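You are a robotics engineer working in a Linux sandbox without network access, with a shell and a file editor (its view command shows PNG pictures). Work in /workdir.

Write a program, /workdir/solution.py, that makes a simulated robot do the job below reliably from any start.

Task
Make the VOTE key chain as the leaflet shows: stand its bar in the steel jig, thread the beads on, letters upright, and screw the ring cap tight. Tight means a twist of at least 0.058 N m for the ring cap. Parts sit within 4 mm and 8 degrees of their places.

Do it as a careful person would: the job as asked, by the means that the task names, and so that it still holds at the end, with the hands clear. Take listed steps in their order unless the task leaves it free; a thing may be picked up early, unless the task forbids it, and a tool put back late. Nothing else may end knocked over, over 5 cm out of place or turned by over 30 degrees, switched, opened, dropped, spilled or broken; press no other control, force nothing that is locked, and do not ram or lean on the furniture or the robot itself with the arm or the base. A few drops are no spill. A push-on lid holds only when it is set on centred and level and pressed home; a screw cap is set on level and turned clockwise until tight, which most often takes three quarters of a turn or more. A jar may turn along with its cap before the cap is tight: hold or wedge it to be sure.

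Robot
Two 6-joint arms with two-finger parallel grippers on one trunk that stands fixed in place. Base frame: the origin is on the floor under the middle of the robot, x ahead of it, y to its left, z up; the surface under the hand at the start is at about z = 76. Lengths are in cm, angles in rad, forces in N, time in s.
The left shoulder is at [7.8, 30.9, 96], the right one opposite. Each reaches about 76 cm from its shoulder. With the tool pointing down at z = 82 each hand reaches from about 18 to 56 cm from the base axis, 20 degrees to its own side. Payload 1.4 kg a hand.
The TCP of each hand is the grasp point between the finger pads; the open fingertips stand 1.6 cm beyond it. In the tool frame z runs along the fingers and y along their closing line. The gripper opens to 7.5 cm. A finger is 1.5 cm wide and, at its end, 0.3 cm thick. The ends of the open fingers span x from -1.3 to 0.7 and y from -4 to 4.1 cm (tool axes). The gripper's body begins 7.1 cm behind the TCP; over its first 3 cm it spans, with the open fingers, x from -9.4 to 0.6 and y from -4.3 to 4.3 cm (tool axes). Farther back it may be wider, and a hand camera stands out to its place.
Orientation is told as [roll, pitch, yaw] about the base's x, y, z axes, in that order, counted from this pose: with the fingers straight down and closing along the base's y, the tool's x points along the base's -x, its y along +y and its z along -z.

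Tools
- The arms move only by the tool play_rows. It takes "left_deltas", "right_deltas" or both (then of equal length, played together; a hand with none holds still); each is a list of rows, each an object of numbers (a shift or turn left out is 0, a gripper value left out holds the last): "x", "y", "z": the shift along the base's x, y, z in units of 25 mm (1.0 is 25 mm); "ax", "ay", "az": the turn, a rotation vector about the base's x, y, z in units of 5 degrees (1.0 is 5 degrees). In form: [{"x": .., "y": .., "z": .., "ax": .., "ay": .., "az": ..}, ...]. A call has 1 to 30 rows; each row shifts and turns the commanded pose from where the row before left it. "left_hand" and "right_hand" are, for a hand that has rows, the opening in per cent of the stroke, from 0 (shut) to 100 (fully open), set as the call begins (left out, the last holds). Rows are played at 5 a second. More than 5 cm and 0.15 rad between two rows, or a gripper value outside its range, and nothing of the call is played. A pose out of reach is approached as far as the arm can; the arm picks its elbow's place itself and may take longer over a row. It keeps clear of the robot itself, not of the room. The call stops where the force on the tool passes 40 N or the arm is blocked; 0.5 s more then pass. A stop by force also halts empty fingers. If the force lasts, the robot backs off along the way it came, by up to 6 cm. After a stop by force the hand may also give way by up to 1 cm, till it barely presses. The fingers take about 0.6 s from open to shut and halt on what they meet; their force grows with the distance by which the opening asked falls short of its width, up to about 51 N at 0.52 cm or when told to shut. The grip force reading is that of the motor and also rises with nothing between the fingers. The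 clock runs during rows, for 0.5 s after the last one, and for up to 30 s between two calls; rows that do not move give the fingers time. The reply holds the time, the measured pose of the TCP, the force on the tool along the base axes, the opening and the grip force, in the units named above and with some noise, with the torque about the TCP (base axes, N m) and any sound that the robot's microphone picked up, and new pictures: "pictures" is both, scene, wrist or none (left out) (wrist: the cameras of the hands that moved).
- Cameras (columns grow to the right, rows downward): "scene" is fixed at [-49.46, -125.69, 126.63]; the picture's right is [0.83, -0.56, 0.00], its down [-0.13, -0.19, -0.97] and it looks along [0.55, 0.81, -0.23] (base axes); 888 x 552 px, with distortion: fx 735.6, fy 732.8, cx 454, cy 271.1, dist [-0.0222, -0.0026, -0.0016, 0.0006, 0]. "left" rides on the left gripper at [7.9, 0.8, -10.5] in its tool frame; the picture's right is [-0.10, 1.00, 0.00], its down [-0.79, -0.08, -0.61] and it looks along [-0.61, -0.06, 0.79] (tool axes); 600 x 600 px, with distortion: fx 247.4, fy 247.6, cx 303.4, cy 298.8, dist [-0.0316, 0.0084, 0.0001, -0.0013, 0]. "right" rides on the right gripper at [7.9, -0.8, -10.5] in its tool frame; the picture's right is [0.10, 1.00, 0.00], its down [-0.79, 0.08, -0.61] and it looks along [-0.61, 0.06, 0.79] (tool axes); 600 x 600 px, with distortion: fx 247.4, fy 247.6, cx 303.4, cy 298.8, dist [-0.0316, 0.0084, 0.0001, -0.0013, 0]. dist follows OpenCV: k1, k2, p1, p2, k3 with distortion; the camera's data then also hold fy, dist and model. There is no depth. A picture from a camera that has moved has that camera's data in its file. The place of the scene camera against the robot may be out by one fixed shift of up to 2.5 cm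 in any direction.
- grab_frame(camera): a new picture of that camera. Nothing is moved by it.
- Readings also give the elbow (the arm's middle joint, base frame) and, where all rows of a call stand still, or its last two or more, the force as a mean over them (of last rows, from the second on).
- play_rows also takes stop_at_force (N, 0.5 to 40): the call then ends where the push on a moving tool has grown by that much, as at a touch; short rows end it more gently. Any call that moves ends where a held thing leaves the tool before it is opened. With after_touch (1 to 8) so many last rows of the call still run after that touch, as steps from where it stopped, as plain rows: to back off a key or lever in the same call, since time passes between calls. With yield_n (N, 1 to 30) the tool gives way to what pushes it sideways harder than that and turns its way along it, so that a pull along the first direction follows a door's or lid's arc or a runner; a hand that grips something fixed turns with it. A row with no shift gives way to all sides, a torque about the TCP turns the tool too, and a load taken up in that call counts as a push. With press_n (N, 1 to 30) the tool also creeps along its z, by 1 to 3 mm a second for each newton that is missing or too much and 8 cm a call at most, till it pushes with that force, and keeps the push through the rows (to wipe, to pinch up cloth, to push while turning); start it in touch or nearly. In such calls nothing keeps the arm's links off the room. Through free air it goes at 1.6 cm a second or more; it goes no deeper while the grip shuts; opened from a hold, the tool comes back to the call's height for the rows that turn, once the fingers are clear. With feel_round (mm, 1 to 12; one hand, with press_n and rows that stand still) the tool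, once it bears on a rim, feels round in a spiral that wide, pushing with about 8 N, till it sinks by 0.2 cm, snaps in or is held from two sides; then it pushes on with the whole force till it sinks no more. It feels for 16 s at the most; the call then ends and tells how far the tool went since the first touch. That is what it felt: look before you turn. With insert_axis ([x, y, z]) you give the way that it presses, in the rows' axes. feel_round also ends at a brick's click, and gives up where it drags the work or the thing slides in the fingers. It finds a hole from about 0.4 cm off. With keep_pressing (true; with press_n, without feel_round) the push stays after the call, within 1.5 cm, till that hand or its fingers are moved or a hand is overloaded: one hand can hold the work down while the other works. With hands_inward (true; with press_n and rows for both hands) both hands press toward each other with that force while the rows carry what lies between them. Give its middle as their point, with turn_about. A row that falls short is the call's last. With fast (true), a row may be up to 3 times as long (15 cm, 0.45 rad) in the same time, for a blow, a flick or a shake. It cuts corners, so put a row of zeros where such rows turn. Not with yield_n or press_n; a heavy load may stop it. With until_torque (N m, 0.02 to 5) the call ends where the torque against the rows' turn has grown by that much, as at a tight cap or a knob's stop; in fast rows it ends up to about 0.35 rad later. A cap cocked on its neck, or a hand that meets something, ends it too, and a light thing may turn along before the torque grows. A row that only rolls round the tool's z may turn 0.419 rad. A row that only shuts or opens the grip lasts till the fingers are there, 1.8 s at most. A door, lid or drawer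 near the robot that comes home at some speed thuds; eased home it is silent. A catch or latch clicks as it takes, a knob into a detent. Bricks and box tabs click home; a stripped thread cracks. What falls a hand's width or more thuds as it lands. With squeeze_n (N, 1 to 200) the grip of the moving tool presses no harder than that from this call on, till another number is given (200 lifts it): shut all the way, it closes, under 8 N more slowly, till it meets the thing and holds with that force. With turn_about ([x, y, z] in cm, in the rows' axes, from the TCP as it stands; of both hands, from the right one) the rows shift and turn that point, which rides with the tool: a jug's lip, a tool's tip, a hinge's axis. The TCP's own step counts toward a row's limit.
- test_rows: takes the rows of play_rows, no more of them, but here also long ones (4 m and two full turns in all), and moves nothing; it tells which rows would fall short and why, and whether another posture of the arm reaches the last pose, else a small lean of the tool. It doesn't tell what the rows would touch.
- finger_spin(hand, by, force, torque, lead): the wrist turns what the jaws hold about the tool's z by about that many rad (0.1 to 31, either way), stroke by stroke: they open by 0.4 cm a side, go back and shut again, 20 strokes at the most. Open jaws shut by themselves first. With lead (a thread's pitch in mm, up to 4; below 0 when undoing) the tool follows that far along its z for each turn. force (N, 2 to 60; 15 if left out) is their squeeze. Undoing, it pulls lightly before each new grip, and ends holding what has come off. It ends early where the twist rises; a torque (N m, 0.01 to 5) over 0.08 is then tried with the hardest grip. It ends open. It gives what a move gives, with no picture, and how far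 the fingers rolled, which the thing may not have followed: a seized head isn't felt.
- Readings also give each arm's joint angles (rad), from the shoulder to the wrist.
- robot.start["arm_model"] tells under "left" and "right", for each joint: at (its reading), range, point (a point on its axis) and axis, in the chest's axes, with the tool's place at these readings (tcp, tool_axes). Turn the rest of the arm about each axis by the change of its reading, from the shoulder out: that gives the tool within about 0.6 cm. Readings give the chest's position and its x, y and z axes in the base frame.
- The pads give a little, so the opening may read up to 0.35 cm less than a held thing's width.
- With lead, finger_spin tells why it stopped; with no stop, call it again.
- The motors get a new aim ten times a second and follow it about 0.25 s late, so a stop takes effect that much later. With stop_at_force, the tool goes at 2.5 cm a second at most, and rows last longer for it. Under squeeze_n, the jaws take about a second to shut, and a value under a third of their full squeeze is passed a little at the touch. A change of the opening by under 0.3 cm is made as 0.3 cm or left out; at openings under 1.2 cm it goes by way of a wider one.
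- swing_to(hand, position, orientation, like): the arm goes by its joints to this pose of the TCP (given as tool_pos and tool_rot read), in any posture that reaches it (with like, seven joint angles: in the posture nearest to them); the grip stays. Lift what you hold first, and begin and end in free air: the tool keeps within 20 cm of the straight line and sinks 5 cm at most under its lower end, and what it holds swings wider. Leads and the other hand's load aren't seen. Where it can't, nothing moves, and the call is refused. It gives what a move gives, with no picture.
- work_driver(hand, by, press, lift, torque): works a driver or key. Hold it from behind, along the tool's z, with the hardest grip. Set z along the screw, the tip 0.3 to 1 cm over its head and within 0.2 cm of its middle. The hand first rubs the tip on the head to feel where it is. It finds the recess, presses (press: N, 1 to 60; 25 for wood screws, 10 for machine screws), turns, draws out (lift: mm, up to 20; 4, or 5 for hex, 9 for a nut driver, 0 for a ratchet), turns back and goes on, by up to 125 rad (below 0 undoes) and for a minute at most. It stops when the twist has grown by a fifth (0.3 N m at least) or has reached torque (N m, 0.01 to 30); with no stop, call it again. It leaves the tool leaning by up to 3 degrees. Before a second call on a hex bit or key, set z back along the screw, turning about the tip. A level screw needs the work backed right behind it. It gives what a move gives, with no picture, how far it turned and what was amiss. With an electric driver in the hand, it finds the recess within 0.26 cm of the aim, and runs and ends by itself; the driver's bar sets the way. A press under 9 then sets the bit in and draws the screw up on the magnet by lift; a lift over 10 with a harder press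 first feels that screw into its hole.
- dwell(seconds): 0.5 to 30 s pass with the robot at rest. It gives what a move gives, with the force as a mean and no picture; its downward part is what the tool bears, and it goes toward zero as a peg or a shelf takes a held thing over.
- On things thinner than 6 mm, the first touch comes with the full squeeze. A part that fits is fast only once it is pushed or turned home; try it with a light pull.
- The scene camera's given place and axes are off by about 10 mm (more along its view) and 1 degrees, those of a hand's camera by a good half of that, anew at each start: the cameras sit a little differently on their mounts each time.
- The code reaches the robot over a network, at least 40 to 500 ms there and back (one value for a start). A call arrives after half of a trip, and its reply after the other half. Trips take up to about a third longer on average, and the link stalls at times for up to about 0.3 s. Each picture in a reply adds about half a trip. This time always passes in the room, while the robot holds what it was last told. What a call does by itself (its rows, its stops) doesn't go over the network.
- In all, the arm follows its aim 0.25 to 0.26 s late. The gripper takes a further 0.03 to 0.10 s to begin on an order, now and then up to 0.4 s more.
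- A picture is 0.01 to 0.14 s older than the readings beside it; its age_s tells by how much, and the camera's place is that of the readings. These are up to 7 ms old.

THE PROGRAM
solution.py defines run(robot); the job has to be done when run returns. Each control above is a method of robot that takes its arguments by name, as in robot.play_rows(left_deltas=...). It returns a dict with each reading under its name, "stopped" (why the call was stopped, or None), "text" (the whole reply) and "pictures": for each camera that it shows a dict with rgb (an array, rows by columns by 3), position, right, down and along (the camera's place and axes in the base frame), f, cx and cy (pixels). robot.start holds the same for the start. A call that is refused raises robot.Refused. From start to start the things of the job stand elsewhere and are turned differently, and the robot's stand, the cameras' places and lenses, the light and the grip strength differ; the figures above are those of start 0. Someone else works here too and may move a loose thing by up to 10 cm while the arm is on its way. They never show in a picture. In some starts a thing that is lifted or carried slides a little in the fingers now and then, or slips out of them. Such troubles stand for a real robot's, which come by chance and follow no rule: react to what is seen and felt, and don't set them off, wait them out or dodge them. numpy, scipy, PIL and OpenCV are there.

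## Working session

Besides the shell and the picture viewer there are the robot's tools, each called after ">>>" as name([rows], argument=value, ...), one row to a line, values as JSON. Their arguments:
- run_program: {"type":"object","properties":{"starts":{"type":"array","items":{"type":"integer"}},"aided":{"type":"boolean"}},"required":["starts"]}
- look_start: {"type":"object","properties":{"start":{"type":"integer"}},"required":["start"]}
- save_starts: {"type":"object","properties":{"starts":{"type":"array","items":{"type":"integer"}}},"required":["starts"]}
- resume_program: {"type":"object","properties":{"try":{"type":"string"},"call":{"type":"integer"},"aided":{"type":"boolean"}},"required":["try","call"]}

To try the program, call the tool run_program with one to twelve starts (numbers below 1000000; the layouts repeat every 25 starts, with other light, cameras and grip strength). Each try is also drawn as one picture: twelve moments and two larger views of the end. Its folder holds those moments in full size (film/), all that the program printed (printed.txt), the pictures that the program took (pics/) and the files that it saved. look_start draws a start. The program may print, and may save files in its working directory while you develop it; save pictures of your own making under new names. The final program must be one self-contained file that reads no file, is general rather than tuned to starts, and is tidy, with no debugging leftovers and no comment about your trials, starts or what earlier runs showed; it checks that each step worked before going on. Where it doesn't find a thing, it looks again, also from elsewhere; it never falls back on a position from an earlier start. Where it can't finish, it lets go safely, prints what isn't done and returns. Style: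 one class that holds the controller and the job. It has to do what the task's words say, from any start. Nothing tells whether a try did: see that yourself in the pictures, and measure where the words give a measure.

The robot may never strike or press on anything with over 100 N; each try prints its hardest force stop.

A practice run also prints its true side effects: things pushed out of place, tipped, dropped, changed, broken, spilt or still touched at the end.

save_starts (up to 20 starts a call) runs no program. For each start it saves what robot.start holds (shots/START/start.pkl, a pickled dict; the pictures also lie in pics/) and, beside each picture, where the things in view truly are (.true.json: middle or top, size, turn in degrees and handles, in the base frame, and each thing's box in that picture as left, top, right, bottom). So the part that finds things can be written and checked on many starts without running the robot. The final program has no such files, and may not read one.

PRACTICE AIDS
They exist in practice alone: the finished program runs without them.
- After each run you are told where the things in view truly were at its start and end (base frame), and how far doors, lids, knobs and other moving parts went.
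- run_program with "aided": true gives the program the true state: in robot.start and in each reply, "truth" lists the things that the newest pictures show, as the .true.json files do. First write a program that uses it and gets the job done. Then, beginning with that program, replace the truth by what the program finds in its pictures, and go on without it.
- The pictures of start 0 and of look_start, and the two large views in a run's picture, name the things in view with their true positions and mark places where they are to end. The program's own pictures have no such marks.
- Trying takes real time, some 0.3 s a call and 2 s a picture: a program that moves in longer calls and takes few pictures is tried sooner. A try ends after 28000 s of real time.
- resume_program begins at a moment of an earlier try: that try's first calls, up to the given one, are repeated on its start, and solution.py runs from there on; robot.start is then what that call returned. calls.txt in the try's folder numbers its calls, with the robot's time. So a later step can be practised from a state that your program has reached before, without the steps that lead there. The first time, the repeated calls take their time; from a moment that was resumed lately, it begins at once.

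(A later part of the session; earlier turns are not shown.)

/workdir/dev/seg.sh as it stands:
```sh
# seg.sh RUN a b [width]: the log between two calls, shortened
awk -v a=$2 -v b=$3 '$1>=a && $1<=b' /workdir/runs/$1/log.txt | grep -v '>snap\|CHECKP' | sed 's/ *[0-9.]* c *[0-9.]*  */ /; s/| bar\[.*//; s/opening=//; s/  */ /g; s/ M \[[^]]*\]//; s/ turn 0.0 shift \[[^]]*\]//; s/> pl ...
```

```bash
cd /workdir; bash dev/seg.sh 046_start104 350 383 230 | grep -v 'truth' | tail -70; echo; bash dev/seg.sh 046_start104 360 383 230 | grep -i 'truth'
```

```text
 350 r 4 p [49.33 2.65 79.08] tr [ 2 -1 0] F [-3.6 -1.5 0.4] w 2.41 0.0 
 350 confirm cap right 0.25
 351 fit ov238 cap_model r s=0.55 rda [0.21 0.78 0.1 ]
 352 r 4 p [49.56 2.5 79.2 ] tr [ 1 0 -1] F [-0.7 0.4 2. ] w 2.41 0.1 
 352 confirm cap right 0.25
 353 fit ov239 cap_model r s=0.56 rda [-0.11 -0.11 -0.01]
 353 = close_in True
 354 r 1 {'squeeze_n': 5.0, 'right_hand': 0.0} p [49.58 2.54 79.13] tr [ 1 -1 -1] F [-3.8 -2.5 1.1] w 1.26 7.0 
 355 r 1 {'squeeze_n': 35.0, 'right_hand': 0.0} p [49.56 2.55 79.11] tr [ 1 -1 0] F [-6. -3.8 1.8] w 1.19 29.6 
 356 r 6 p [49.65 2.49 81.71] tr [ 1 -1 3] F [-1.5 0. -1.7] w 1.19 29.7 
 356 see_load right
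 357 fit ov240 cap_model r s=0.34 rda [ 0.77 -0.66 -0.08]
 357 = see_load {hand=right}
 357 = fetch (right,[[ 46.89 -15.35 89.25] z[ 0. -0. 1.]])
 357 feed right [[ 46.89 -15.35 89.6 ] z[ 0. -0. 1.]] [[ 46.89 -15.35 89.25] z[ 0. -0. 1.]] {} 0.67 0.32 0.09
 358 r 30 p [ 46.94 -16.67 102.35] tr [ 0 2 -100] F [ 4.3 -0.7 -1.6] w 1.19 29.4 
 359 r 5 p [ 46.85 -16.59 92.59] tr [ 1 1 -2] F [-1. 0.9 2.9] w 1.19 29.6 
 359 post_observer right [ 46.89 -15.35 90.6 ] ([[ 46.67 -16.51 90.13] z[ 0.25 0.97 -0. ]],[[ 46.67 -16.51 92.13] z[ 0.25 0.97 -0. ]],[[ 46.67 -16.51 89.78] z[ 0.25 0.97 -0. ]])
 360 l 24 p [ 43.98 -12.46 98.22] tr [1 0 2] F [-2.8 3.9 -1.2] w 7.51 0.0 
 361 r 5 p [ 46.6 -16.45 91.2 ] tr [ 1 0 -2] F [1.1 0.4 1.4] w 1.19 29.8 
 361 sight_load right {} True
 361 see_load right
 362 fit ov241 cap_model r s=0.43 rda [-0.57 0.32 0.04]
 362 = see_load {hand=right}
 363 fit ov242 stack_model([(functool l s=0.50 rda [ 0.36 -0.31 0.04]
 363 fit ov243 stack_model([(functool r s=0.36 rda [ 1. -0.22 0.07]
 363 fit ov244 past_finger(<function l s=0.51 rda [-0.2 0.63 0.24]
 364 r 5 p [ 46.55 -16.34 91.05] tr [ 1 0 -2] F [-1.4 0. 1.7] w 1.19 29.0 
 364 sight_load right {} True
 364 see_load right
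 365 fit ov245 cap_model r s=0.46 rda [ 0.16 -0.16 -0.02]
 365 = see_load {hand=right}
 366 fit ov246 stack_model([(functool l s=0.49 rda [ 0.18 -0.31 0.04]
 366 fit ov247 stack_model([(functool r s=0.36 rda [-0.24 0.12 -0.03]
 366 fit ov248 past_finger(<function l s=0.46 rda [ 0.22 0.18 -0.18]
 367 r 5 p [ 46.58 -16.39 90.91] tr [ 2 0 -1] F [-1.9 0.1 1.9] w 1.19 30.0 
 367 sight_load right {} True
 367 see_load right
 368 fit ov249 cap_model r s=0.48 rda [-0.1 -0.16 -0.02]
 368 = see_load {hand=right}
 369 fit ov250 stack_model([(functool l s=0.48 rda [ 0.18 -0.19 0.02]
 369 fit ov251 stack_model([(functool r s=0.37 rda [-0.26 -0. -0.01]
 369 fit ov252 past_finger(<function l s=0.44 rda [ 0.42 0.52 -0.33]
 370 r 8 p [ 46.7 -16.41 89.71] tr [ 1 0 -2] F [-2.8 0.4 4.8] w 1.19 29.6 
 370 leave right True
 370 let_go right [[ 46.89 -15.35 89.08] z[0. 0. 1.]]
 371 r 1 {'right_hand': 29.07} p [ 46.68 -16.39 89.76] tr [ 1 0 -3] F [0.1 0. 0.5] w 2.21 0.0 
 371 withdraw right
 372 r 9 p [ 46.81 -16.38 93.68] tr [ 0 0 -1] F [ 3. -0.5 -3.2] w 2.21 0.2 
 374 check_seated cap ({hand=right},{hand=left})
 374 park right
 375 r 18 p [ 30.95 -42.28 97.07] tr [ 0 1 -2] F [ 1.2 -0.2 -1.4] w 2.21 0.1 ['heard: thud']
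 376 l 3 p [ 47.53 -16.96 98.37] tr [ 1 1 -1] F [-5.4 4.6 -1.6] w 7.51 0.0 
 377 park left
 378 l 26 p [30.38 42.27 97.17] tr [ 0 -1 1] F [-2.5 -1.6 -1.9] w 7.51 0.1 
 379 r 16 p [ 46.91 -14.72 96.87] tr [1 0 1] F [ 0.2 -0.6 1.9] w 2.21 0.0 
 381 r 20 p [ 47.37 -15.48 96.69] tr [-1 0 0] F [-4.3 0.7 -1.1] w 2.21 0.2 
 382 = check_seated False
 382 !! RuntimeError('the cap is not to be seen in its place') @ set_cap>leave
 382 recover
 382 survey
 382 scan

 362 truth cap[ 47.5 -15.2 92.6] y154.0 t1 err[-0.8 1.1 0.5] dyaw-3 tilt0 
 363 truth cap[ 47.5 -15.2 92.6] y154.0 t1 err[0. 0.5 0.7] dyaw-3 tilt0 
 365 truth cap[ 47.4 -15.1 92.5] y154.0 t0 err[0.4 0.7 0. ] dyaw-3 tilt0 
 366 truth cap[ 47.4 -15.1 92.5] y154.0 t0 err[0.3 1.3 0.1] dyaw-3 tilt0 
 368 truth cap[ 47.4 -15.1 92.3] y154.0 t0 err[0.8 0.8 0.6] dyaw-3 tilt0 
 369 truth cap[ 47.4 -15.1 92.3] y154.0 t0 err[0.5 1.1 0.7] dyaw-3 tilt0 
```

```bash
cd /workdir; cat dev/p4.py
```

```text
# ---------------------------------------------------------------- the controller and the job

class KeyChainJob:
    def __init__(self, robot):
        self.robot = robot
        self.reply = robot.start
        self.mount = {hand: inv(reading_pose(robot.start, hand)) @ camera_pose(robot.start["pictures"][hand])
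                      for hand in HANDS}
        self.lens = {hand: lens_of(robot.start["pictures"][hand]) for hand in HANDS}
        self.size = robot.start["pictures"]["right"]["rgb"].shape[:2]
        self.errors = {hand: np.zeros(len(ARM_ERROR)) for hand in HANDS}
        self.level = np.eye(4)
        self.command = {hand: reading_pose(robot.start, hand) for hand in HANDS}
        self.lead = {hand: np.zeros(3) for hand in HANDS}
        self.bias = {hand: np.zeros(3) for hand in HANDS}
        self.high, self.views, self.pairs = [], [], []
        self.board = self.edge = self.leaflet = self.bare = None
        self.parts, self.misses = {}, []
        self.load = dict.fromkeys(HANDS)
        self.mounted, self.placed, self.turns_left = [], 0, dict.fromkeys(LETTERS, 4)
        self.turned, self.tight = 0.0, False
        self.attempt, self.setbacks = (None, None), collections.Counter()
        self.random = np.random.default_rng(0)

    # ------------------------------------------------------------ where the hands are

    def eye(self, hand):
        return nudged(self.mount[hand], self.errors[hand][6:])

    def joints(self, hand):
        return joints_for(reading_pose(self.reply, hand), hand)

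    def tool_at(self, hand, q):
        """The true pose of the fingers where the joints read q."""
        return shifted(self.level @ arm_chain(q + joint_error(q, hand, self.errors[hand]), hand)[1], self.bias[hand])

    def tool(self, hand):
        return self.tool_at(hand, self.joints(hand))

    def joints_to_read(self, hand, T):
        """What the joints read with the fingers truly at T, or None out of reach."""
        q = joints_for(inv(self.level) @ shifted(T, -self.bias[hand]), hand)
        return None if q is None else q - joint_error(q, hand, self.errors[hand])

    def slack(self, hand, T):
        """How far the arm is from a joint's end or the robot's body with the fingers at T; negative out of reach."""
        q = self.joints_to_read(hand, T)
        least = -1.0 if q is None else min(((q - JOINT_LOW) * LOW_WEIGHT).min(), (JOINT_HIGH - q).min())
        return least if least < -0.1 or (gap := body_gap(q, hand)) >= 3.0 else min(least, 0.05 * gap)

    def width(self, hand):
        return self.reply[hand + "_width"]

    # ------------------------------------------------------------ moving

    def play(self, paths, widths=None, **options):
        """Commands a list of poses, as they are read, for each hand; tells why it stopped, if it did."""
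        count = max(map(len, paths.values()))
        rows = {}
        for hand, path in paths.items():
            poses = [self.command[hand]] + path + path[-1:] * (count - len(path))
            steps = [between(a, b) / np.repeat([rad(5), 2.5], 3) for a, b in zip(poses, poses[1:])]
            rows[hand] = [dict(zip(("ax", "ay", "az", "x", "y", "z"), map(float, step))) for step in steps]
            self.command[hand] = path[-1]
        for hand, width in (widths or {}).items():
            options[hand + "_hand"] = float(np.clip(100 * width / STROKE, 0, 100))
        for first in range(0, count, 30):
            deltas = {hand + "_deltas": rows[hand][first:first + 30] for hand in rows}
            self.reply = self.robot.play_rows(**deltas, **options)
            if why := self.reply["stopped"] or "out of reach" * ("out of reach" in self.reply["text"]):
                break
        for hand in paths:
            reading = reading_pose(self.reply, hand)
            if why or norm(between(reading, self.command[hand])[3:]) > 2.5:
                self.command[hand], self.lead[hand] = reading, np.zeros(3)
        return why

    def move(self, paths, widths=None, **options):
        """Plays paths along which nothing should be met."""
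        if why := self.play(paths, widths, **options):
            raise RuntimeError("a move was cut short: %s" % why)

    def grip(self, hand, width, **options):
        self.move({hand: [self.command[hand]]}, {hand: width}, **options)

    def joint_path(self, hand, stops, step=3.5):
        """Poses, as they are read, along straight lines in the joints from here through these joint angles."""
        # The arm's own command drifts from the sum of the rows, so it is reckoned anew from the reading.
        self.command[hand] = nudged(self.command[hand], 0.7 * between(self.command[hand], reading_pose(self.reply, hand)))
        path, q = [], joints_for(self.command[hand], hand)
        q = self.joints(hand) if q is None else q
        for goal in stops:
            fine = [arm_chain(a, hand)[1] for a in np.linspace(q, goal, 13)]
            longest = max(max(norm(d[3:]) / step, norm(d[:3]) / 0.135) for d in map(between, fine, fine[1:]))
            path += [arm_chain(a, hand)[1] for a in np.linspace(q, goal, int(12 * longest) + 2)[1:]] + fine[-1:]
            q = goal
        self.lead[hand], self.bias[hand] = np.zeros(3), np.zeros(3)
        # A nearly straight arm takes longer to come to rest.
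        return path + path[-1:] * (4 if q[2] < 1.0 else 0)

    def line_path(self, hand, stops, step):
        """Poses, as they are read, that take the fingers straight through these true poses."""
        path = [self.command[hand]]
        for T in stops:
            if self.slack(hand, T) < -0.02:
                raise RuntimeError("the way leads out of the arm's reach")
            start = path[-1]
            way = between(start, shifted(arm_chain(self.joints_to_read(hand, T), hand)[1], self.lead[hand]))
            count = int(max(norm(way[3:]) / step, norm(way[:3]) / 0.11)) + 1
            path += [nudged(start, way * k / count) for k in range(1, count + 1)]
        return path[1:]

    def slide(self, hand, *stops, step=0.5, **options):
        self.move({hand: self.line_path(hand, stops, step)}, **options)

    def lower(self, hand, T, rise=0.6, step=0.3, landed=False, up=UP):
        """After a move down, brings the fingers down onto T with the lead that the joints' friction then needs."""
        trail = self.command[hand][:3, 3] - reading_pose(self.reply, hand)[:3, 3]
        self.lead[hand] = np.clip(self.lead[hand] + [0.7, 0.7, 0.0 if landed else 0.7] * (trail - self.lead[hand]), -0.6, 0.6)
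        self.slide(hand, shifted(T, rise * up), T, step=step)

    def obstacles(self, without=()):
        """Boxes that cover the bench and what stands on it."""
        boxes = [box(self.edge, (39.7, 0.0, -2.5), (80.0, 300.0, 5.0)), box(self.board, -BOARD[2] / 2 * UP, BOARD),
                 box(self.board, BLOCK_AT + BLOCK[2] / 2 * UP, BLOCK),
                 box(self.leaflet, (4.85, 0.0, 15.5), (10.0, LEAFLET[0] + 1.5, 32.0)),
                 box(self.edge, (apply(inv(self.edge), self.leaflet[:3, 3])[0] + 20.0, 0.0, 15.0), (20.0, 300.0, 30.0))]
        boxes += [box(self.board, peg + 0.2 * UP, (0.35, 0.35, 0.5)) for peg in PEGS]
        for name, T in self.parts.items():
            if name not in without and not self.is_held(name):
                boxes += [box(T, *solid) for solid in SOLIDS[kind_of(name)]]
        return boxes

    def is_held(self, name):
        return any(load is not None and load.name == name for load in self.load.values())

    def balls(self, hand, T, width):
        """The centres and radii of balls that cover a hand at T, its forearm and its load."""
        centres, radii = hand_balls(hand, T, width)
        if (load := self.load[hand]) is None:
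            return centres, radii
        corners = apply(T @ load.T, corners_of(load.name))
        return np.vstack([centres, corners]), np.r_[radii, np.zeros(len(corners))]

    def other_balls(self, hand):
        """Balls for a hand to keep off: the other hand, and wide ones round its elbow, where the robot wants more room."""
        other = OTHER[hand]
        centres, radii = thinned(*self.balls(other, self.tool(other), self.width(other)))
        root, elbow, forearm, _ = arm_chain(self.joints(other), other)[0]
        arm = np.vstack([np.linspace(root, elbow, 6), np.linspace(elbow, forearm, 6)[1:4]])
        return np.vstack([centres, arm]), np.r_[radii, [6.5] * len(arm)]

    def room(self, hand, T, width, boxes, other=None):
        """The least gap that the hand at T leaves to these boxes and to the balls of the other hand."""
        centres, radii = self.balls(hand, T, width)
        gap = clearance(centres, radii, boxes, 3.0)
        if other is not None:
            centres, radii = thinned(centres, radii)
            gap = min(gap, (distance.cdist(centres, other[0]) - radii[:, None] - other[1]).min() - 2.0)
        return gap

    def withdraw(self, hand, length=4.0):
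        """Draws a hand off what it is near, in the direction that leaves it the most room."""
        T, boxes, other = self.tool(hand), self.obstacles(), self.other_balls(hand)
        back, inward = -T[:3, 2], unit((shoulder(hand) - T[:3, 3]) * [1, 1, 0])

        def merit(way):
            stops = [shifted(T, share * length * way) for share in (0.1, 0.2, 0.35, 0.6, 1.0)]
            gaps = [min(self.room(hand, stop, self.width(hand), boxes, other), 2.0) for stop in stops]
            return gaps[-1] + sum(gap + 20 * min(gap, 0.1) for gap in gaps) - 50 * (self.slack(hand, stops[-1]) < 0.02)

        ways = unit(np.array([UP, back, back + UP, back * [1, 1, 0.01], inward + UP, inward]))
        self.slide(hand, shifted(T, length * max(ways, key=lambda way: merit(way) + 0.2 * way[2])))

    def route(self, hand, goal, width):
        """Joint angles through which the hand gets to goal with room around it and its load, or None."""
        boxes, other, start = self.obstacles(), self.other_balls(hand), self.tool(hand)
        ends = [(T[:3, 3], self.room(hand, T, width, boxes, other)) for T in (start, goal)]
        if ends[1][1] < 0:
            return None

        def is_free(q):
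            T = self.tool_at(hand, q)
            wanted = min([1.5] + [gap - 0.2 + 0.15 * norm(T[:3, 3] - end) for end, gap in ends])
            return self.room(hand, T, width, boxes, other) >= wanted and body_gap(q, hand) > 0.4

        def leg_is_free(a, b):
            return all(map(is_free, np.linspace(a, b, int(np.abs(b - a) @ LEVERS / 1.5) + 2)[1:-1]))

        vias = [pose(aim(-0.3 * SIDE[hand], 0.4), [x, 20.0 * SIDE[hand], 98.0]) for x in (30.0, 40.0)]
        for T in (start, goal):
            high = max(97 - T[2, 3], 2)
            vias += [shifted(T, by) for by in ([0, 0, 4], [0, 0, 10], [-3, 0, 8], [-6, 0, high], [-12, 0, 6], -6 * T[:3, 2])]
        stops = [self.joints(hand), self.joints_to_read(hand, goal)]
        vias = [self.joints_to_read(hand, T) for T in vias if self.slack(hand, T) > 0.02]
        for _ in range(3):
            stops += filter(is_free, vias)
            # A leg counts by its length, and for more where a load that slipped would miss the table.
            places = apply(inv(self.edge), [self.tool_at(hand, q)[:3, 3] for q in stops])
            overhang = np.maximum(3.0 - places[:, 0], 0.0) * (self.load[hand] is not None)
            costs = distance.cdist(stops, stops, w=LEVERS ** 2) + 1.0 + 2 * (overhang + overhang[:, None])
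            if way := cheapest_way(costs, lambda a, b: leg_is_free(stops[a], stops[b])):
                return [stops[k] for k in way]
            shares = self.random.choice([0.0, 0.0, 0.3, 0.7, 1.0, 1.0], (50, 1))
            vias = stops[0] + shares * (stops[1] - stops[0]) + 0.3 * self.random.standard_normal((50, 6))
            vias = np.clip(vias, JOINT_LOW + 0.1 / LOW_WEIGHT, JOINT_HIGH - 0.1)
        return None

    def try_travel(self, hand, goal, width=None):
        """Takes a hand to goal through free air, sending the other hand aside if need be; False with no free way."""
        if self.slack(hand, goal) < 0:
            return False
        span = max(self.width(hand), width or 0.0)
        if self.room(hand, goal, span, [], self.other_balls(hand)) < 1.0 or (way := self.route(hand, goal, span)) is None:
            self.park(OTHER[hand])
            if width is not None and width < span:
                self.grip(hand, span := width)
            way = self.route(hand, goal, span)
        if way is not None:
            self.move({hand: self.joint_path(hand, way)}, None if width is None else {hand: width})
        return way is not None

    def travel(self, hand, goal, width=None):
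        if not self.try_travel(hand, goal, width):
            raise RuntimeError("no free way for the %s hand" % hand)

    def park(self, hand):
        goal = pose(aim(0.0, 0.35), [30.0, 42.0 * SIDE[hand], 97.0])
        if norm(self.tool(hand)[:3, 3] - goal[:3, 3]) > 2:
            way = self.route(hand, goal, self.width(hand))
            if way is not None:
                self.move({hand: self.joint_path(hand, way)})

    # ------------------------------------------------------------ looking

    def snap(self, hand):
        """A picture from a hand's camera, placed by the arm's readings."""
        picture = self.robot.grab_frame(camera=hand)["pictures"][hand]
        q = joints_for(camera_pose(picture) @ inv(self.mount[hand]), hand)
        return self.located(Record(hand=hand, rgb=picture["rgb"], lens=self.lens[hand], q=q, mount=self.mount[hand]))

    def located(self, view):
        """The view with its pose and the mask of what both hands leave clear, as their poses are now known."""
        hand, other = view.hand, OTHER[view.hand]
        view.T = self.tool_at(hand, view.q) @ self.eye(hand)
        past_other = hand_mask(view.lens, inv(self.tool(other)) @ view.T, self.width(other), self.size)
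        view.clear = hand_mask(view.lens, self.eye(hand), self.width(hand), self.size) & cv2.erode(past_other, None)
        return view

    def viewpoint(self, hand, target, reach, dislike, other=None):
        """The cost and the pose from which a hand's camera best sees target, given a dislike of each line of sight."""
        eye, width, here = self.eye(hand), self.width(hand), self.tool(hand)
        mask = cv2.erode(hand_mask(self.lens[hand], eye, width, self.size), np.ones((51, 51), np.uint8))
        boxes, options = self.obstacles() + [box(self.edge, (40.0, 0.0, 2.5), (80.0, 300.0, 5.0))], []
        for yaw, pitch, below in itertools.product(heading(target - shoulder(hand)) + rad(np.arange(-90, 91, 15)),
                                                   rad([-10, 5, 20, 35, 48, 60]), rad([0, 12, 24, 36])):
            R = aim(yaw, pitch)
            sight = eye[:3, :3] @ [0.0, -np.sin(below), np.cos(below)]
            if sample(mask, project(Record(lens=self.lens[hand], T=eye), eye[:3, 3] + sight)) < 1:
                continue
            sight = R @ sight
            cost = dislike(sight)
            for far in (1.0, 1.25, 1.6, 2.1):
                T = pose(R, target - reach * far * sight - R @ eye[:3, 3])
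                way = 0.1 * norm(T[:3, :3] - here[:3, :3]) + norm(T[:3, 3] - here[:3, 3]) / 100
                options.append((far + cost + way, T))
        for cost, T in sorted(options, key=lambda option: option[0]):
            if self.slack(hand, T) > 0.06 and self.room(hand, T, width, boxes, other) > 1.5:
                return cost, T
        return np.inf, None

    def inspect(self, target, count, hands=HANDS, reach=13.0, slope=rad(60), apart=0.7, corner=None):
        """New views of a place from different sides; given the heading of a square's corner, views onto its corners."""
        def dislike(sight):
            novelty = min([angle_between(sight, target - view.T[:3, 3]) for view in views] + [apart])
            askance = 0.0 if corner is None else abs(wrap(heading(sight) - corner, np.pi / 2))
            return 0.8 * abs(dip(sight) - slope) - 2 * novelty + 4 * askance + is_hidden(target, sight, boxes)

        views, boxes = [], self.obstacles()
        for _ in range(count):
            options = [(*self.viewpoint(hand, target, reach, dislike), hand) for hand in hands]
            for _, T, hand in sorted(options, key=lambda option: option[0] + 2 * (self.load[option[2]] is not None)):
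                if T is not None and self.try_travel(hand, T):
                    views.append(self.snap(hand))
                    break
        return views
```

```bash
cd /workdir; cat dev/vw.py; ./py dev/vw.py 046_start104 368 369 373 374; sed -n '/^ 37[0-6]/p' runs/046_start104/log.txt | cut -c1-250
```

```text
# vw.py RUN call.. [-z half]: dumped views (rotated upright, cropped round the fingers) -> tmp/a.jpg
import sys,pickle,cv2,numpy as np
sys.path.insert(0,'/workdir/dev'); from main import *
run=sys.argv[1]; full='-f' in sys.argv; ims=[]
for c in [a for a in sys.argv[2:] if a[0]!='-']:
    d=pickle.load(open('/workdir/runs/%s/v%04d.pkl'%(run,int(c)),'rb')); im=cv2.imdecode(d['view']['rgb'],1)
    if not full: im=cv2.resize(im[160:400,180:420],None,fx=1.75,fy=1.75,interpolation=cv2.INTER_CUBIC)
    im=np.ascontiguousarray(im[::-1,::-1,::-1]); cv2.putText(im,c+d['view']['hand'][0],(5,18),0,0.6,(0,200,255),2); ims.append(im)
n=2 if full else 3
while len(ims)%n and len(ims)>n: ims.append(ims[0]*0)
cv2.imwrite('/workdir/tmp/a.jpg',np.vstack([np.hstack(ims[i:i+n]) for i in range(0,len(ims),n)]))
 370  707.7 c192.2      > play r 8  p [ 46.7  -16.41  89.71] tr [ 1  0 -2] F [-2.8  0.4  4.8] M [ 0.04  0.13 -0.02] w 1.19 29.6  
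 370  707.7 c192.2    leave right True
 370  707.7 c192.2      let_go right [[ 46.89 -15.35  89.08] z[0. 0. 1.]]
 371  709.1 c192.2        > play r 1 {'right_hand': 29.07} p [ 46.68 -16.39  89.76] tr [ 1  0 -3] F [0.1 0.  0.5] M [ 0.03 -0.01  0.  ] w 2.21 0.0  
 371  709.1 c192.2        withdraw right
 372  711.5 c192.3          > play r 9  p [ 46.81 -16.38  93.68] tr [ 0  0 -1] F [ 3.  -0.5 -3.2] M [-0.02 -0.04 -0.04] w 2.21 0.2  
 373  711.5 c192.3      >snap right
 374  711.5 c192.4      >snap left
 374  711.5 c192.4      check_seated cap ({hand=right},{hand=left})
 374  711.5 c192.8        park right
 375  716.5 c193.1          > play r 18  p [ 30.95 -42.28  97.07] tr [ 0  1 -2] F [ 1.2 -0.2 -1.4] M [ 0.05 -0.06 -0.01] w 2.21 0.1  ['heard: thud']
 376  717.8 c193.2        > play l 3  p [ 47.53 -16.96  98.37] tr [ 1  1 -1] F [-5.4  4.6 -1.6] M [-0.05 -0.02 -0.02] w 7.51 0.0  
```

View /workdir/tmp/a.jpg

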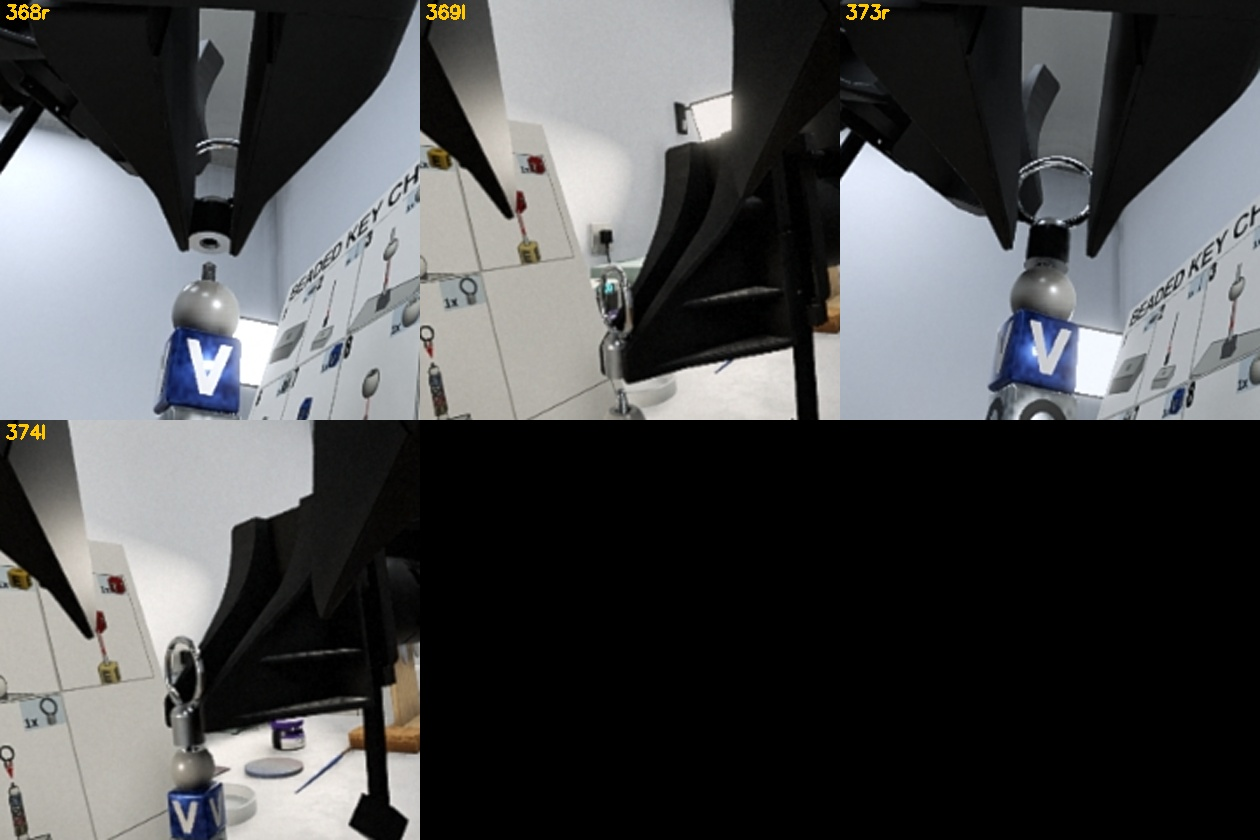

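```bash
cd /workdir; cat dev/p3.py; sed -n 1,80p dev/p1.py
```

```text
# ---------------------------------------------------------------- room for the hand

def finger_section(z):
    """A finger's back edge, front edge and thickness at the tool's z."""
    return [np.interp(-z, -FINGER[:, 0], FINGER[:, k]) for k in (1, 2, 3)]


@functools.cache
def hand_shape(hand):
    """Balls (x, y, z, radius, finger) that cover a hand; finger is -1 or 1 for those that ride on one."""
    balls = []
    for z in np.r_[1.6:-0.5:-0.3, -1.0:-6.3:-0.65]:
        back, front, thick = finger_section(z)
        gap = 0.3 if z > -0.9 else 0.7
        for x in np.linspace(back, front, int((front - back) / gap) + 2):
            for y in np.linspace(0, thick, int(thick / 0.9) + 2):
                balls += [(x, side * y, z, 0.0, side) for side in (-1, 1)]
    balls += [(x, y, z, 1.0, 0) for x in np.linspace(-8.8, 0.6, 9) for y in np.linspace(-3.8, 3.8, 7)
              for z in (-7.1, -9.4)]
    balls += [(-4.4, 0.0, z, 3.6, 0) for z in (-11.5, -13.5, -15.5)]
    balls += [(x, 0.8 * SIDE[hand], -11.5, 0.9, 0) for x in np.arange(0.0, 7.0)]
    balls += [(8.3, 0.8 * SIDE[hand], -11.0, 2.4, 0)]
    return np.array(balls)


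def hand_balls(hand, T, width):
    """The centres and radii of balls that cover the hand at T and its forearm."""
    shape = hand_shape(hand)
    centres = apply(T, shape[:, :3] + np.outer(shape[:, 4], [0.0, width / 2, 0.0]))
    q = joints_for(T, hand)
    if q is None:
        return centres, shape[:, 3]
    chain = arm_chain(q, hand)[0]
    wrist_motor = chain[3] + np.outer((3.5, 7.0), rz(q[0]) @ ry(q[1:4].sum() - np.pi)[:, 0])
    arm = np.vstack([np.linspace(chain[1], chain[2], 7), np.linspace(chain[2], chain[3], 3), wrist_motor])
    return np.vstack([centres, arm]), np.r_[shape[:, 3], [4.0] * 7, [4.8] * 3, [3.1] * 2]


def thinned(centres, radii):
    """Fewer balls, for distances that need not be exact."""
    keep = (radii > 0) | (np.arange(len(radii)) % 5 == 0)
    return centres[keep], radii[keep]


def box(T, centre, size):
    return T @ pose(p=centre), np.array(size, float) / 2


def clearance(centres, radii, boxes, least=10.0):
    """The least gap between balls and boxes, up to least."""
    columns = np.ascontiguousarray(centres.T)
    low, high = (columns - radii).min(1), (columns + radii).max(1)
    middles, reaches = np.array([T[:3, 3] for T, _ in boxes]).reshape(-1, 3), [half @ half for _, half in boxes]
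    bounds = norm(middles - np.clip(middles, low, high), axis=1) - np.sqrt(reaches)
    for k in np.argsort(bounds):
        if bounds[k] > max(least, 0.0):
            break
        T, half = boxes[k]
        over = np.abs(T[:3, :3].T @ (columns - T[:3, 3:])) - half[:, None]
        outside = np.sqrt((np.maximum(over, 0.0) ** 2).sum(0))
        least = min(least, (outside + np.minimum(over.max(0), 0.0) - radii).min())
    return least


def is_hidden(place, sight, boxes):
    """Whether one of the boxes stands in front of a place that is seen along this line."""
    return clearance(place - np.outer(np.arange(1.7, 10.0, 0.4), unit(sight)), 0.3, boxes, 0.0) < 0


def body_gap(q, hand):
    """The gap that a hand and its wrist leave to the robot's body at these joint angles, up to 3."""
    T = arm_chain(q, hand)[1]
    if min(apply(T, [WRIST, (8.3, 0.0, -11.0), (0.0, 0.0, 0.0)])[:, 0]) > 26.0:
        return 3.0
    return clearance(*hand_balls(hand, T, STROKE), [box(np.eye(4), *solid) for solid in BODY], 3.0)


def cheapest_way(costs, is_free):
    """The stops that follow stop 0 on the cheapest way to stop 1 over free legs, or None if none is soon found."""
    free = set()
    for _ in range(300):
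        toward, way = csgraph.dijkstra(costs, indices=1, return_predecessors=True)[1], [0]
        while toward[way[-1]] >= 0:
            way.append(toward[way[-1]])
        for leg in zip(way, way[1:]):
            if leg not in free and not is_free(*leg):
                costs[leg] = costs[leg[::-1]] = np.inf
                break
            free.add(leg)
        else:
            return way[1:] or None
    return None


def hand_mask(lens, eye, width, size):
    """1 where a camera, at eye in a gripper's tool frame, sees past that gripper to what it holds."""
    camera, mask = Record(lens=lens, T=eye), np.ones(size, np.uint8)
    solids = [list(itertools.product((-9.4, 1.3), (-4.9, 4.9), (-6.2, -11.0))),
              list(itertools.product((-7.0, -1.5), (-3.2, 3.2), (-9.0, -15.0)))]
    for side in (-1, 1) if abs(eye[1, 3]) < 3 else (np.sign(eye[1, 3]),):
        sections = [list(itertools.product((back, front), (side * width / 2, side * (width / 2 + thick)), (z,)))
                    for z, back, front, thick in np.vstack([FINGER, [-7.6, *FINGER[-1, 1:]]])]
        solids += [a + b for a, b in zip(sections, sections[1:])]
    for corners in solids:
        if apply(inv(eye), corners)[:, 2].min() > 0.5:
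            cv2.fillConvexPoly(mask, cv2.convexHull(np.int32(np.round(project(camera, corners)))), 0)
    return cv2.erode(mask, np.ones((3, 3), np.uint8))


def past_finger(model, T, width, eye):
    """The model of a part that is held at T in the tool frame, without the edges that the nearer finger hides."""
    rows, side = model(eye), np.sign(apply(T, eye)[1])
    finger = [(x, side * (width / 2 + y), min(z, 1.5)) for z, back, front, thick in FINGER[:4]
              for x in (back + 0.15, front - 0.1) for y in (0.0, 0.7 * thick)]
    shadow = ConvexHull(np.vstack([eye, 2 * apply(inv(T), finger) - eye])).equations
    seen = (rows[:, :3] @ shadow[:, :3].T + shadow[:, 3]).max(1) > 0.06
    return np.c_[rows[:, :6], rows[:, 6:] * seen[:, None]]


# ---------------------------------------------------------------- ways to hold and to rest the parts

PITCHES, YAWS = rad(np.arange(-180, 180, 7.5)), rad(np.arange(0, 360, 15))


def hover_for(name):
    """How high over its hold on a part the hand may travel."""
    return HOVER + 3.5 * (name == "bar")


def grasp(key, R, point, inside, width, spare=1.2, cost=0.0):
    """A hold with the tool's axes R and the part's point at inside in the tool frame.

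    Holds that the part's symmetry makes alike have the same key.
    """
    return Record(key=key, T=pose(R, point - R @ inside), point=np.array(point, float), width=width,
                  opening=width + spare, cost=cost)


def clears_ring(option):
    """Whether fingers that hold the cap like this keep off its ring."""
    x, y, z = apply(inv(option.T), circle(RING_HEIGHT * UP, (0, 1, 0), RING, 40)[:, :3]).T
    back, front, _ = finger_section(z)
    return np.max([back - x, x - front, z - FINGER[0, 0], option.width / 2 - np.abs(y)], axis=0).min() > WIRE + 0.08


def cap_grasps():
    """Holds on the cap's barrel, on its ring as it stands, and across the ring's rim as it lies."""
    found = []
    for k, pitch in enumerate(PITCHES):
        if rad(70) < abs(pitch) < rad(130):
            for (j, yaw), (depth, *how) in itertools.product(enumerate(YAWS), ((1.2, 1.2, 0.0), (1.2, 0.6, 0.5), (1.42, 0.6, 2.0))):
                barrel = (grasp(("barrel", k, j % 12), aim(yaw, pitch), height * UP, (0.1, 0.0, depth), 2 * BARREL, *how)
                          for height in (0.6, 0.45, 0.3))
                found += itertools.islice(filter(clears_ring, barrel), 1)
        elif rad(-10) < pitch < rad(50):
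            how = (RING_HEIGHT * UP, (0.0, 0.0, 0.8))
            found += [grasp(("ring flat", k), aim(yaw, pitch), *how, 2 * WIRE, 2.6) for yaw in YAWS[::12]]
            found += [grasp(("ring edges", k), aim(yaw, pitch), *how, 2 * (RING + WIRE), 1.6) for yaw in YAWS[6::12]]
    for key in itertools.product(["rim"], range(-45, 46, 15), (90, 270), (-24, -12, 0, 12, 24, 36)):
        along, yaw, pitch = rad(key[1:])
        inside = (0.05 + np.clip(0.6 * pitch, -0.25, 0.25), 0.0, 1.35)
        for side, (spare, cost) in itertools.product((rz(0.0), rz(np.pi)), ((1.0, 3.0), (0.5, 3.5))):
            R = side @ ry(along) @ rx(np.pi / 2) @ aim(yaw, pitch)
            found.append(grasp(key, R, RING_HEIGHT * UP, inside, 2 * (RING + WIRE), spare, cost))
    return found


@functools.cache
def grasps_for(kind):
    if kind == "cap":
        return cap_grasps()
    found, centre = [], np.zeros(3)
    for k, pitch in enumerate(PITCHES):
        level, across = [aim(yaw, pitch) for yaw in YAWS], [rx(s * np.pi / 2) @ aim(0.0, pitch) for s in (-1, 1)]
        if kind == "cube":
            for depth, spare, cost in ((1.15, 1.2, 0.0), (1.15, 0.6, 0.5), (1.55, 0.8, 0.8), (1.85, 0.6, 1.5)):
                how = (centre, (0.1, 0.0, depth), 2 * CUBE, spare, cost)
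                found += [grasp(("letters", k), R, *how) for R in level[::6]]
                found += [grasp(("holes", s, k % 12), R, *how) for s, R in enumerate(across)]
        elif kind == "round":
            for spare, cost in ((1.2, 0.0), (0.6, 0.5)):
                found += [grasp(("waist", k), R, centre, (0.15, 0.0, 1.2), 2 * BALL, spare, cost) for R in level]
                found += [grasp(("holes",), R, centre, (0.15, 0.0, 1.25), 2 * BALL_HALF, spare, cost) for R in across]
        else:
            found += [grasp(("shaft", k, j % 6), R, 7.0 * UP, (0.0, 0.0, 0.5), 2 * SHAFT, 1.6) for j, R in enumerate(level)]
            # A bar that lies flat can only be taken by the fingers' very tips.
            for height, (spare, cost) in itertools.product((3.6, 5.6), ((1.2, 5.0), (0.7, 5.5))):
                found += [grasp(("neck", height, k, j % 6), R, height * UP, (0.05, 0.0, 1.32), 2 * SHAFT, spare, cost)
                          for j, R in enumerate(level) if rad(44) < pitch < rad(136) or rad(-136) < pitch < rad(-52)]
    return found


def holds_of(name, hands=HANDS, without=()):
    """The pairs of hand and kind of hold that there are for a part."""
    return {(hand, option.key) for hand in hands for option in grasps_for(kind_of(name)) if option.key[0] not in without}


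def rests_for(kind):
    """The poses in which a part may be put down, over the origin."""
    if kind == "cube":
        return [pose(rz(yaw) @ side, CUBE * UP) for side in CUBE_SIDES for yaw in YAWS[:6]]
    if kind == "round":
        lying = [pose(rz(yaw) @ CUBE_SIDES[2], BALL * UP) for yaw in YAWS[:12:3]]
        return lying + [pose(side, BALL_HALF * UP) for side in CUBE_SIDES[:2]]
    if kind == "bar":
        return [pose(rz(yaw)) for yaw in YAWS[:6]]
    return [pose(rz(yaw)) @ pose(rx(rad(tilt)) @ rz(rad(roll)), (0.0, 2.0, height)) for yaw in YAWS[::2]
            for tilt, roll, height in ((98, 0, 0.8), (91, 24, 0.7), (91, -24, 0.7))]
"""Assembles the VOTE key chain: bar into the jig, six beads on, ring cap screwed tight.

Lengths are in cm and angles in rad. A pose is a 4 x 4 matrix in the base frame.
"""
import collections
import functools
import itertools
from types import SimpleNamespace as Record

import cv2
import numpy as np
from scipy import ndimage, stats
from scipy.sparse import csgraph
from scipy.spatial import ConvexHull, distance
from scipy.spatial.transform import Rotation

HANDS = ("right", "left")
OTHER = {"right": "left", "left": "right"}
SIDE = {"right": -1.0, "left": 1.0}
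UP = np.array([0.0, 0.0, 1.0])
DOWN = np.diag([-1.0, 1.0, -1.0])
rad = np.radians
norm = np.linalg.norm

# The arms: link lengths, the wrist's centre in the tool frame and the joints' ranges.
UPPER_ARM, FOREARM, FOREARM_BEND, WRIST_LINK, SHOULDER_OUT = 26.4, 25.225, 0.2402, 7.4, 2.0
WRIST = np.array([-4.42, 0.0, -16.63])
JOINT_LOW = np.array([-1.7, -1.5, 0.52, -1.48, -1.5, -2.05])
JOINT_HIGH = np.array([1.7, 2.0, 3.0, 1.48, 1.5, 2.05])
# Near full stretch the elbow's angle changes fast, so the room that it has left counts for less.
LOW_WEIGHT = np.array([1.0, 1.0, 0.35, 1.0, 1.0, 1.0])
# About how far each joint moves the hand for a radian.
LEVERS = np.array([55.0, 55.0, 45.0, 25.0, 20.0, 12.0])
# Boxes (middle, size) that cover the robot's own body: the plate and the arms' pedestals on it.
BODY = [((4.0, 0.0, 82.1), (25.0, 90.0, 5.2)), ((6.0, 30.0, 90.0), (11.5, 11.5, 14.0)), ((6.0, -30.0, 90.0), (11.5, 11.5, 14.0))]
# How far an arm's errors may go: six joint offsets, and its camera's turn and shift.
ARM_ERROR = np.r_[rad([1.2, 0.7, 0.6, 2.0, 1.5, 2.5]), rad([0.5] * 3), [0.6] * 3]
ARM_NOISE = np.r_[rad([0.1] * 3), [0.06] * 3]
# A finger in the tool frame: z, its back edge's x, its front edge's x and its thickness there.
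FINGER = np.array([[1.6, -0.45, 0.55, 0.3], [1.0, -0.85, 0.8, 0.4], [0.0, -1.6, 0.85, 0.55], [-1.3, -2.5, 0.95, 0.85],
                   [-4.8, -5.2, 1.25, 2.5], [-6.2, -9.4, 1.3, 2.5]])
# The gripper's stroke; its touch, and its squeeze across a ring, on a part and for screwing (N); a tight cap's twist (N m).
STROKE, TOUCH, LIGHT, SQUEEZE, FIRM, TWIST = 7.5, 5.0, 18.0, 35.0, 50.0, 0.08
# How high the hand arrives over a part and over the cap's ring, and a part over its mate.
HOVER, RING_HOVER, APPROACH = 4.5, 3.5, 2.0
BEADS = ["first round", "E", "T", "O", "V", "last round"]
ORDER = ["bar"] + BEADS + ["cap"]
TABLE = 76.0
BENCH, TILE = ((28.0, -42.0), (68.0, 42.0)), 5.2
# Where the right and the left hand look from at first: x, y, z, and yaw and pitch in degrees.
SCAN = [((36, -30, 97, 0, 20), (34, 30, 97, 0, 20)), ((43, -24, 95, 60, 10), (42, 22, 95, -65, 12)),
        ((41, -32, 94, -20, 3), (41, 4, 95, -20, 25)), ((41, -16, 94, 5, 8), (40, 16, 94, -10, 5)),
        ((41, -2, 95, 20, 22), (41, 30, 94, 25, 3)), ((39, 8, 95, 70, 30), (33, 40, 95, -35, 40)),
        ((34, -20, 95, -25, 40), (38, 20, 96, 35, 35))]


# ---------------------------------------------------------------- geometry

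def rot(vector):
    return cv2.Rodrigues(np.asarray(vector, float))[0]


def rotvec(R):
    return Rotation.from_matrix(R).as_rotvec()


def rx(angle):
    return rot([angle, 0.0, 0.0])


def ry(angle):
    return rot([0.0, angle, 0.0])


def rz(angle):
    return rot([0.0, 0.0, angle])


def pose(R=None, p=(0.0, 0.0, 0.0)):
    T = np.eye(4)
```

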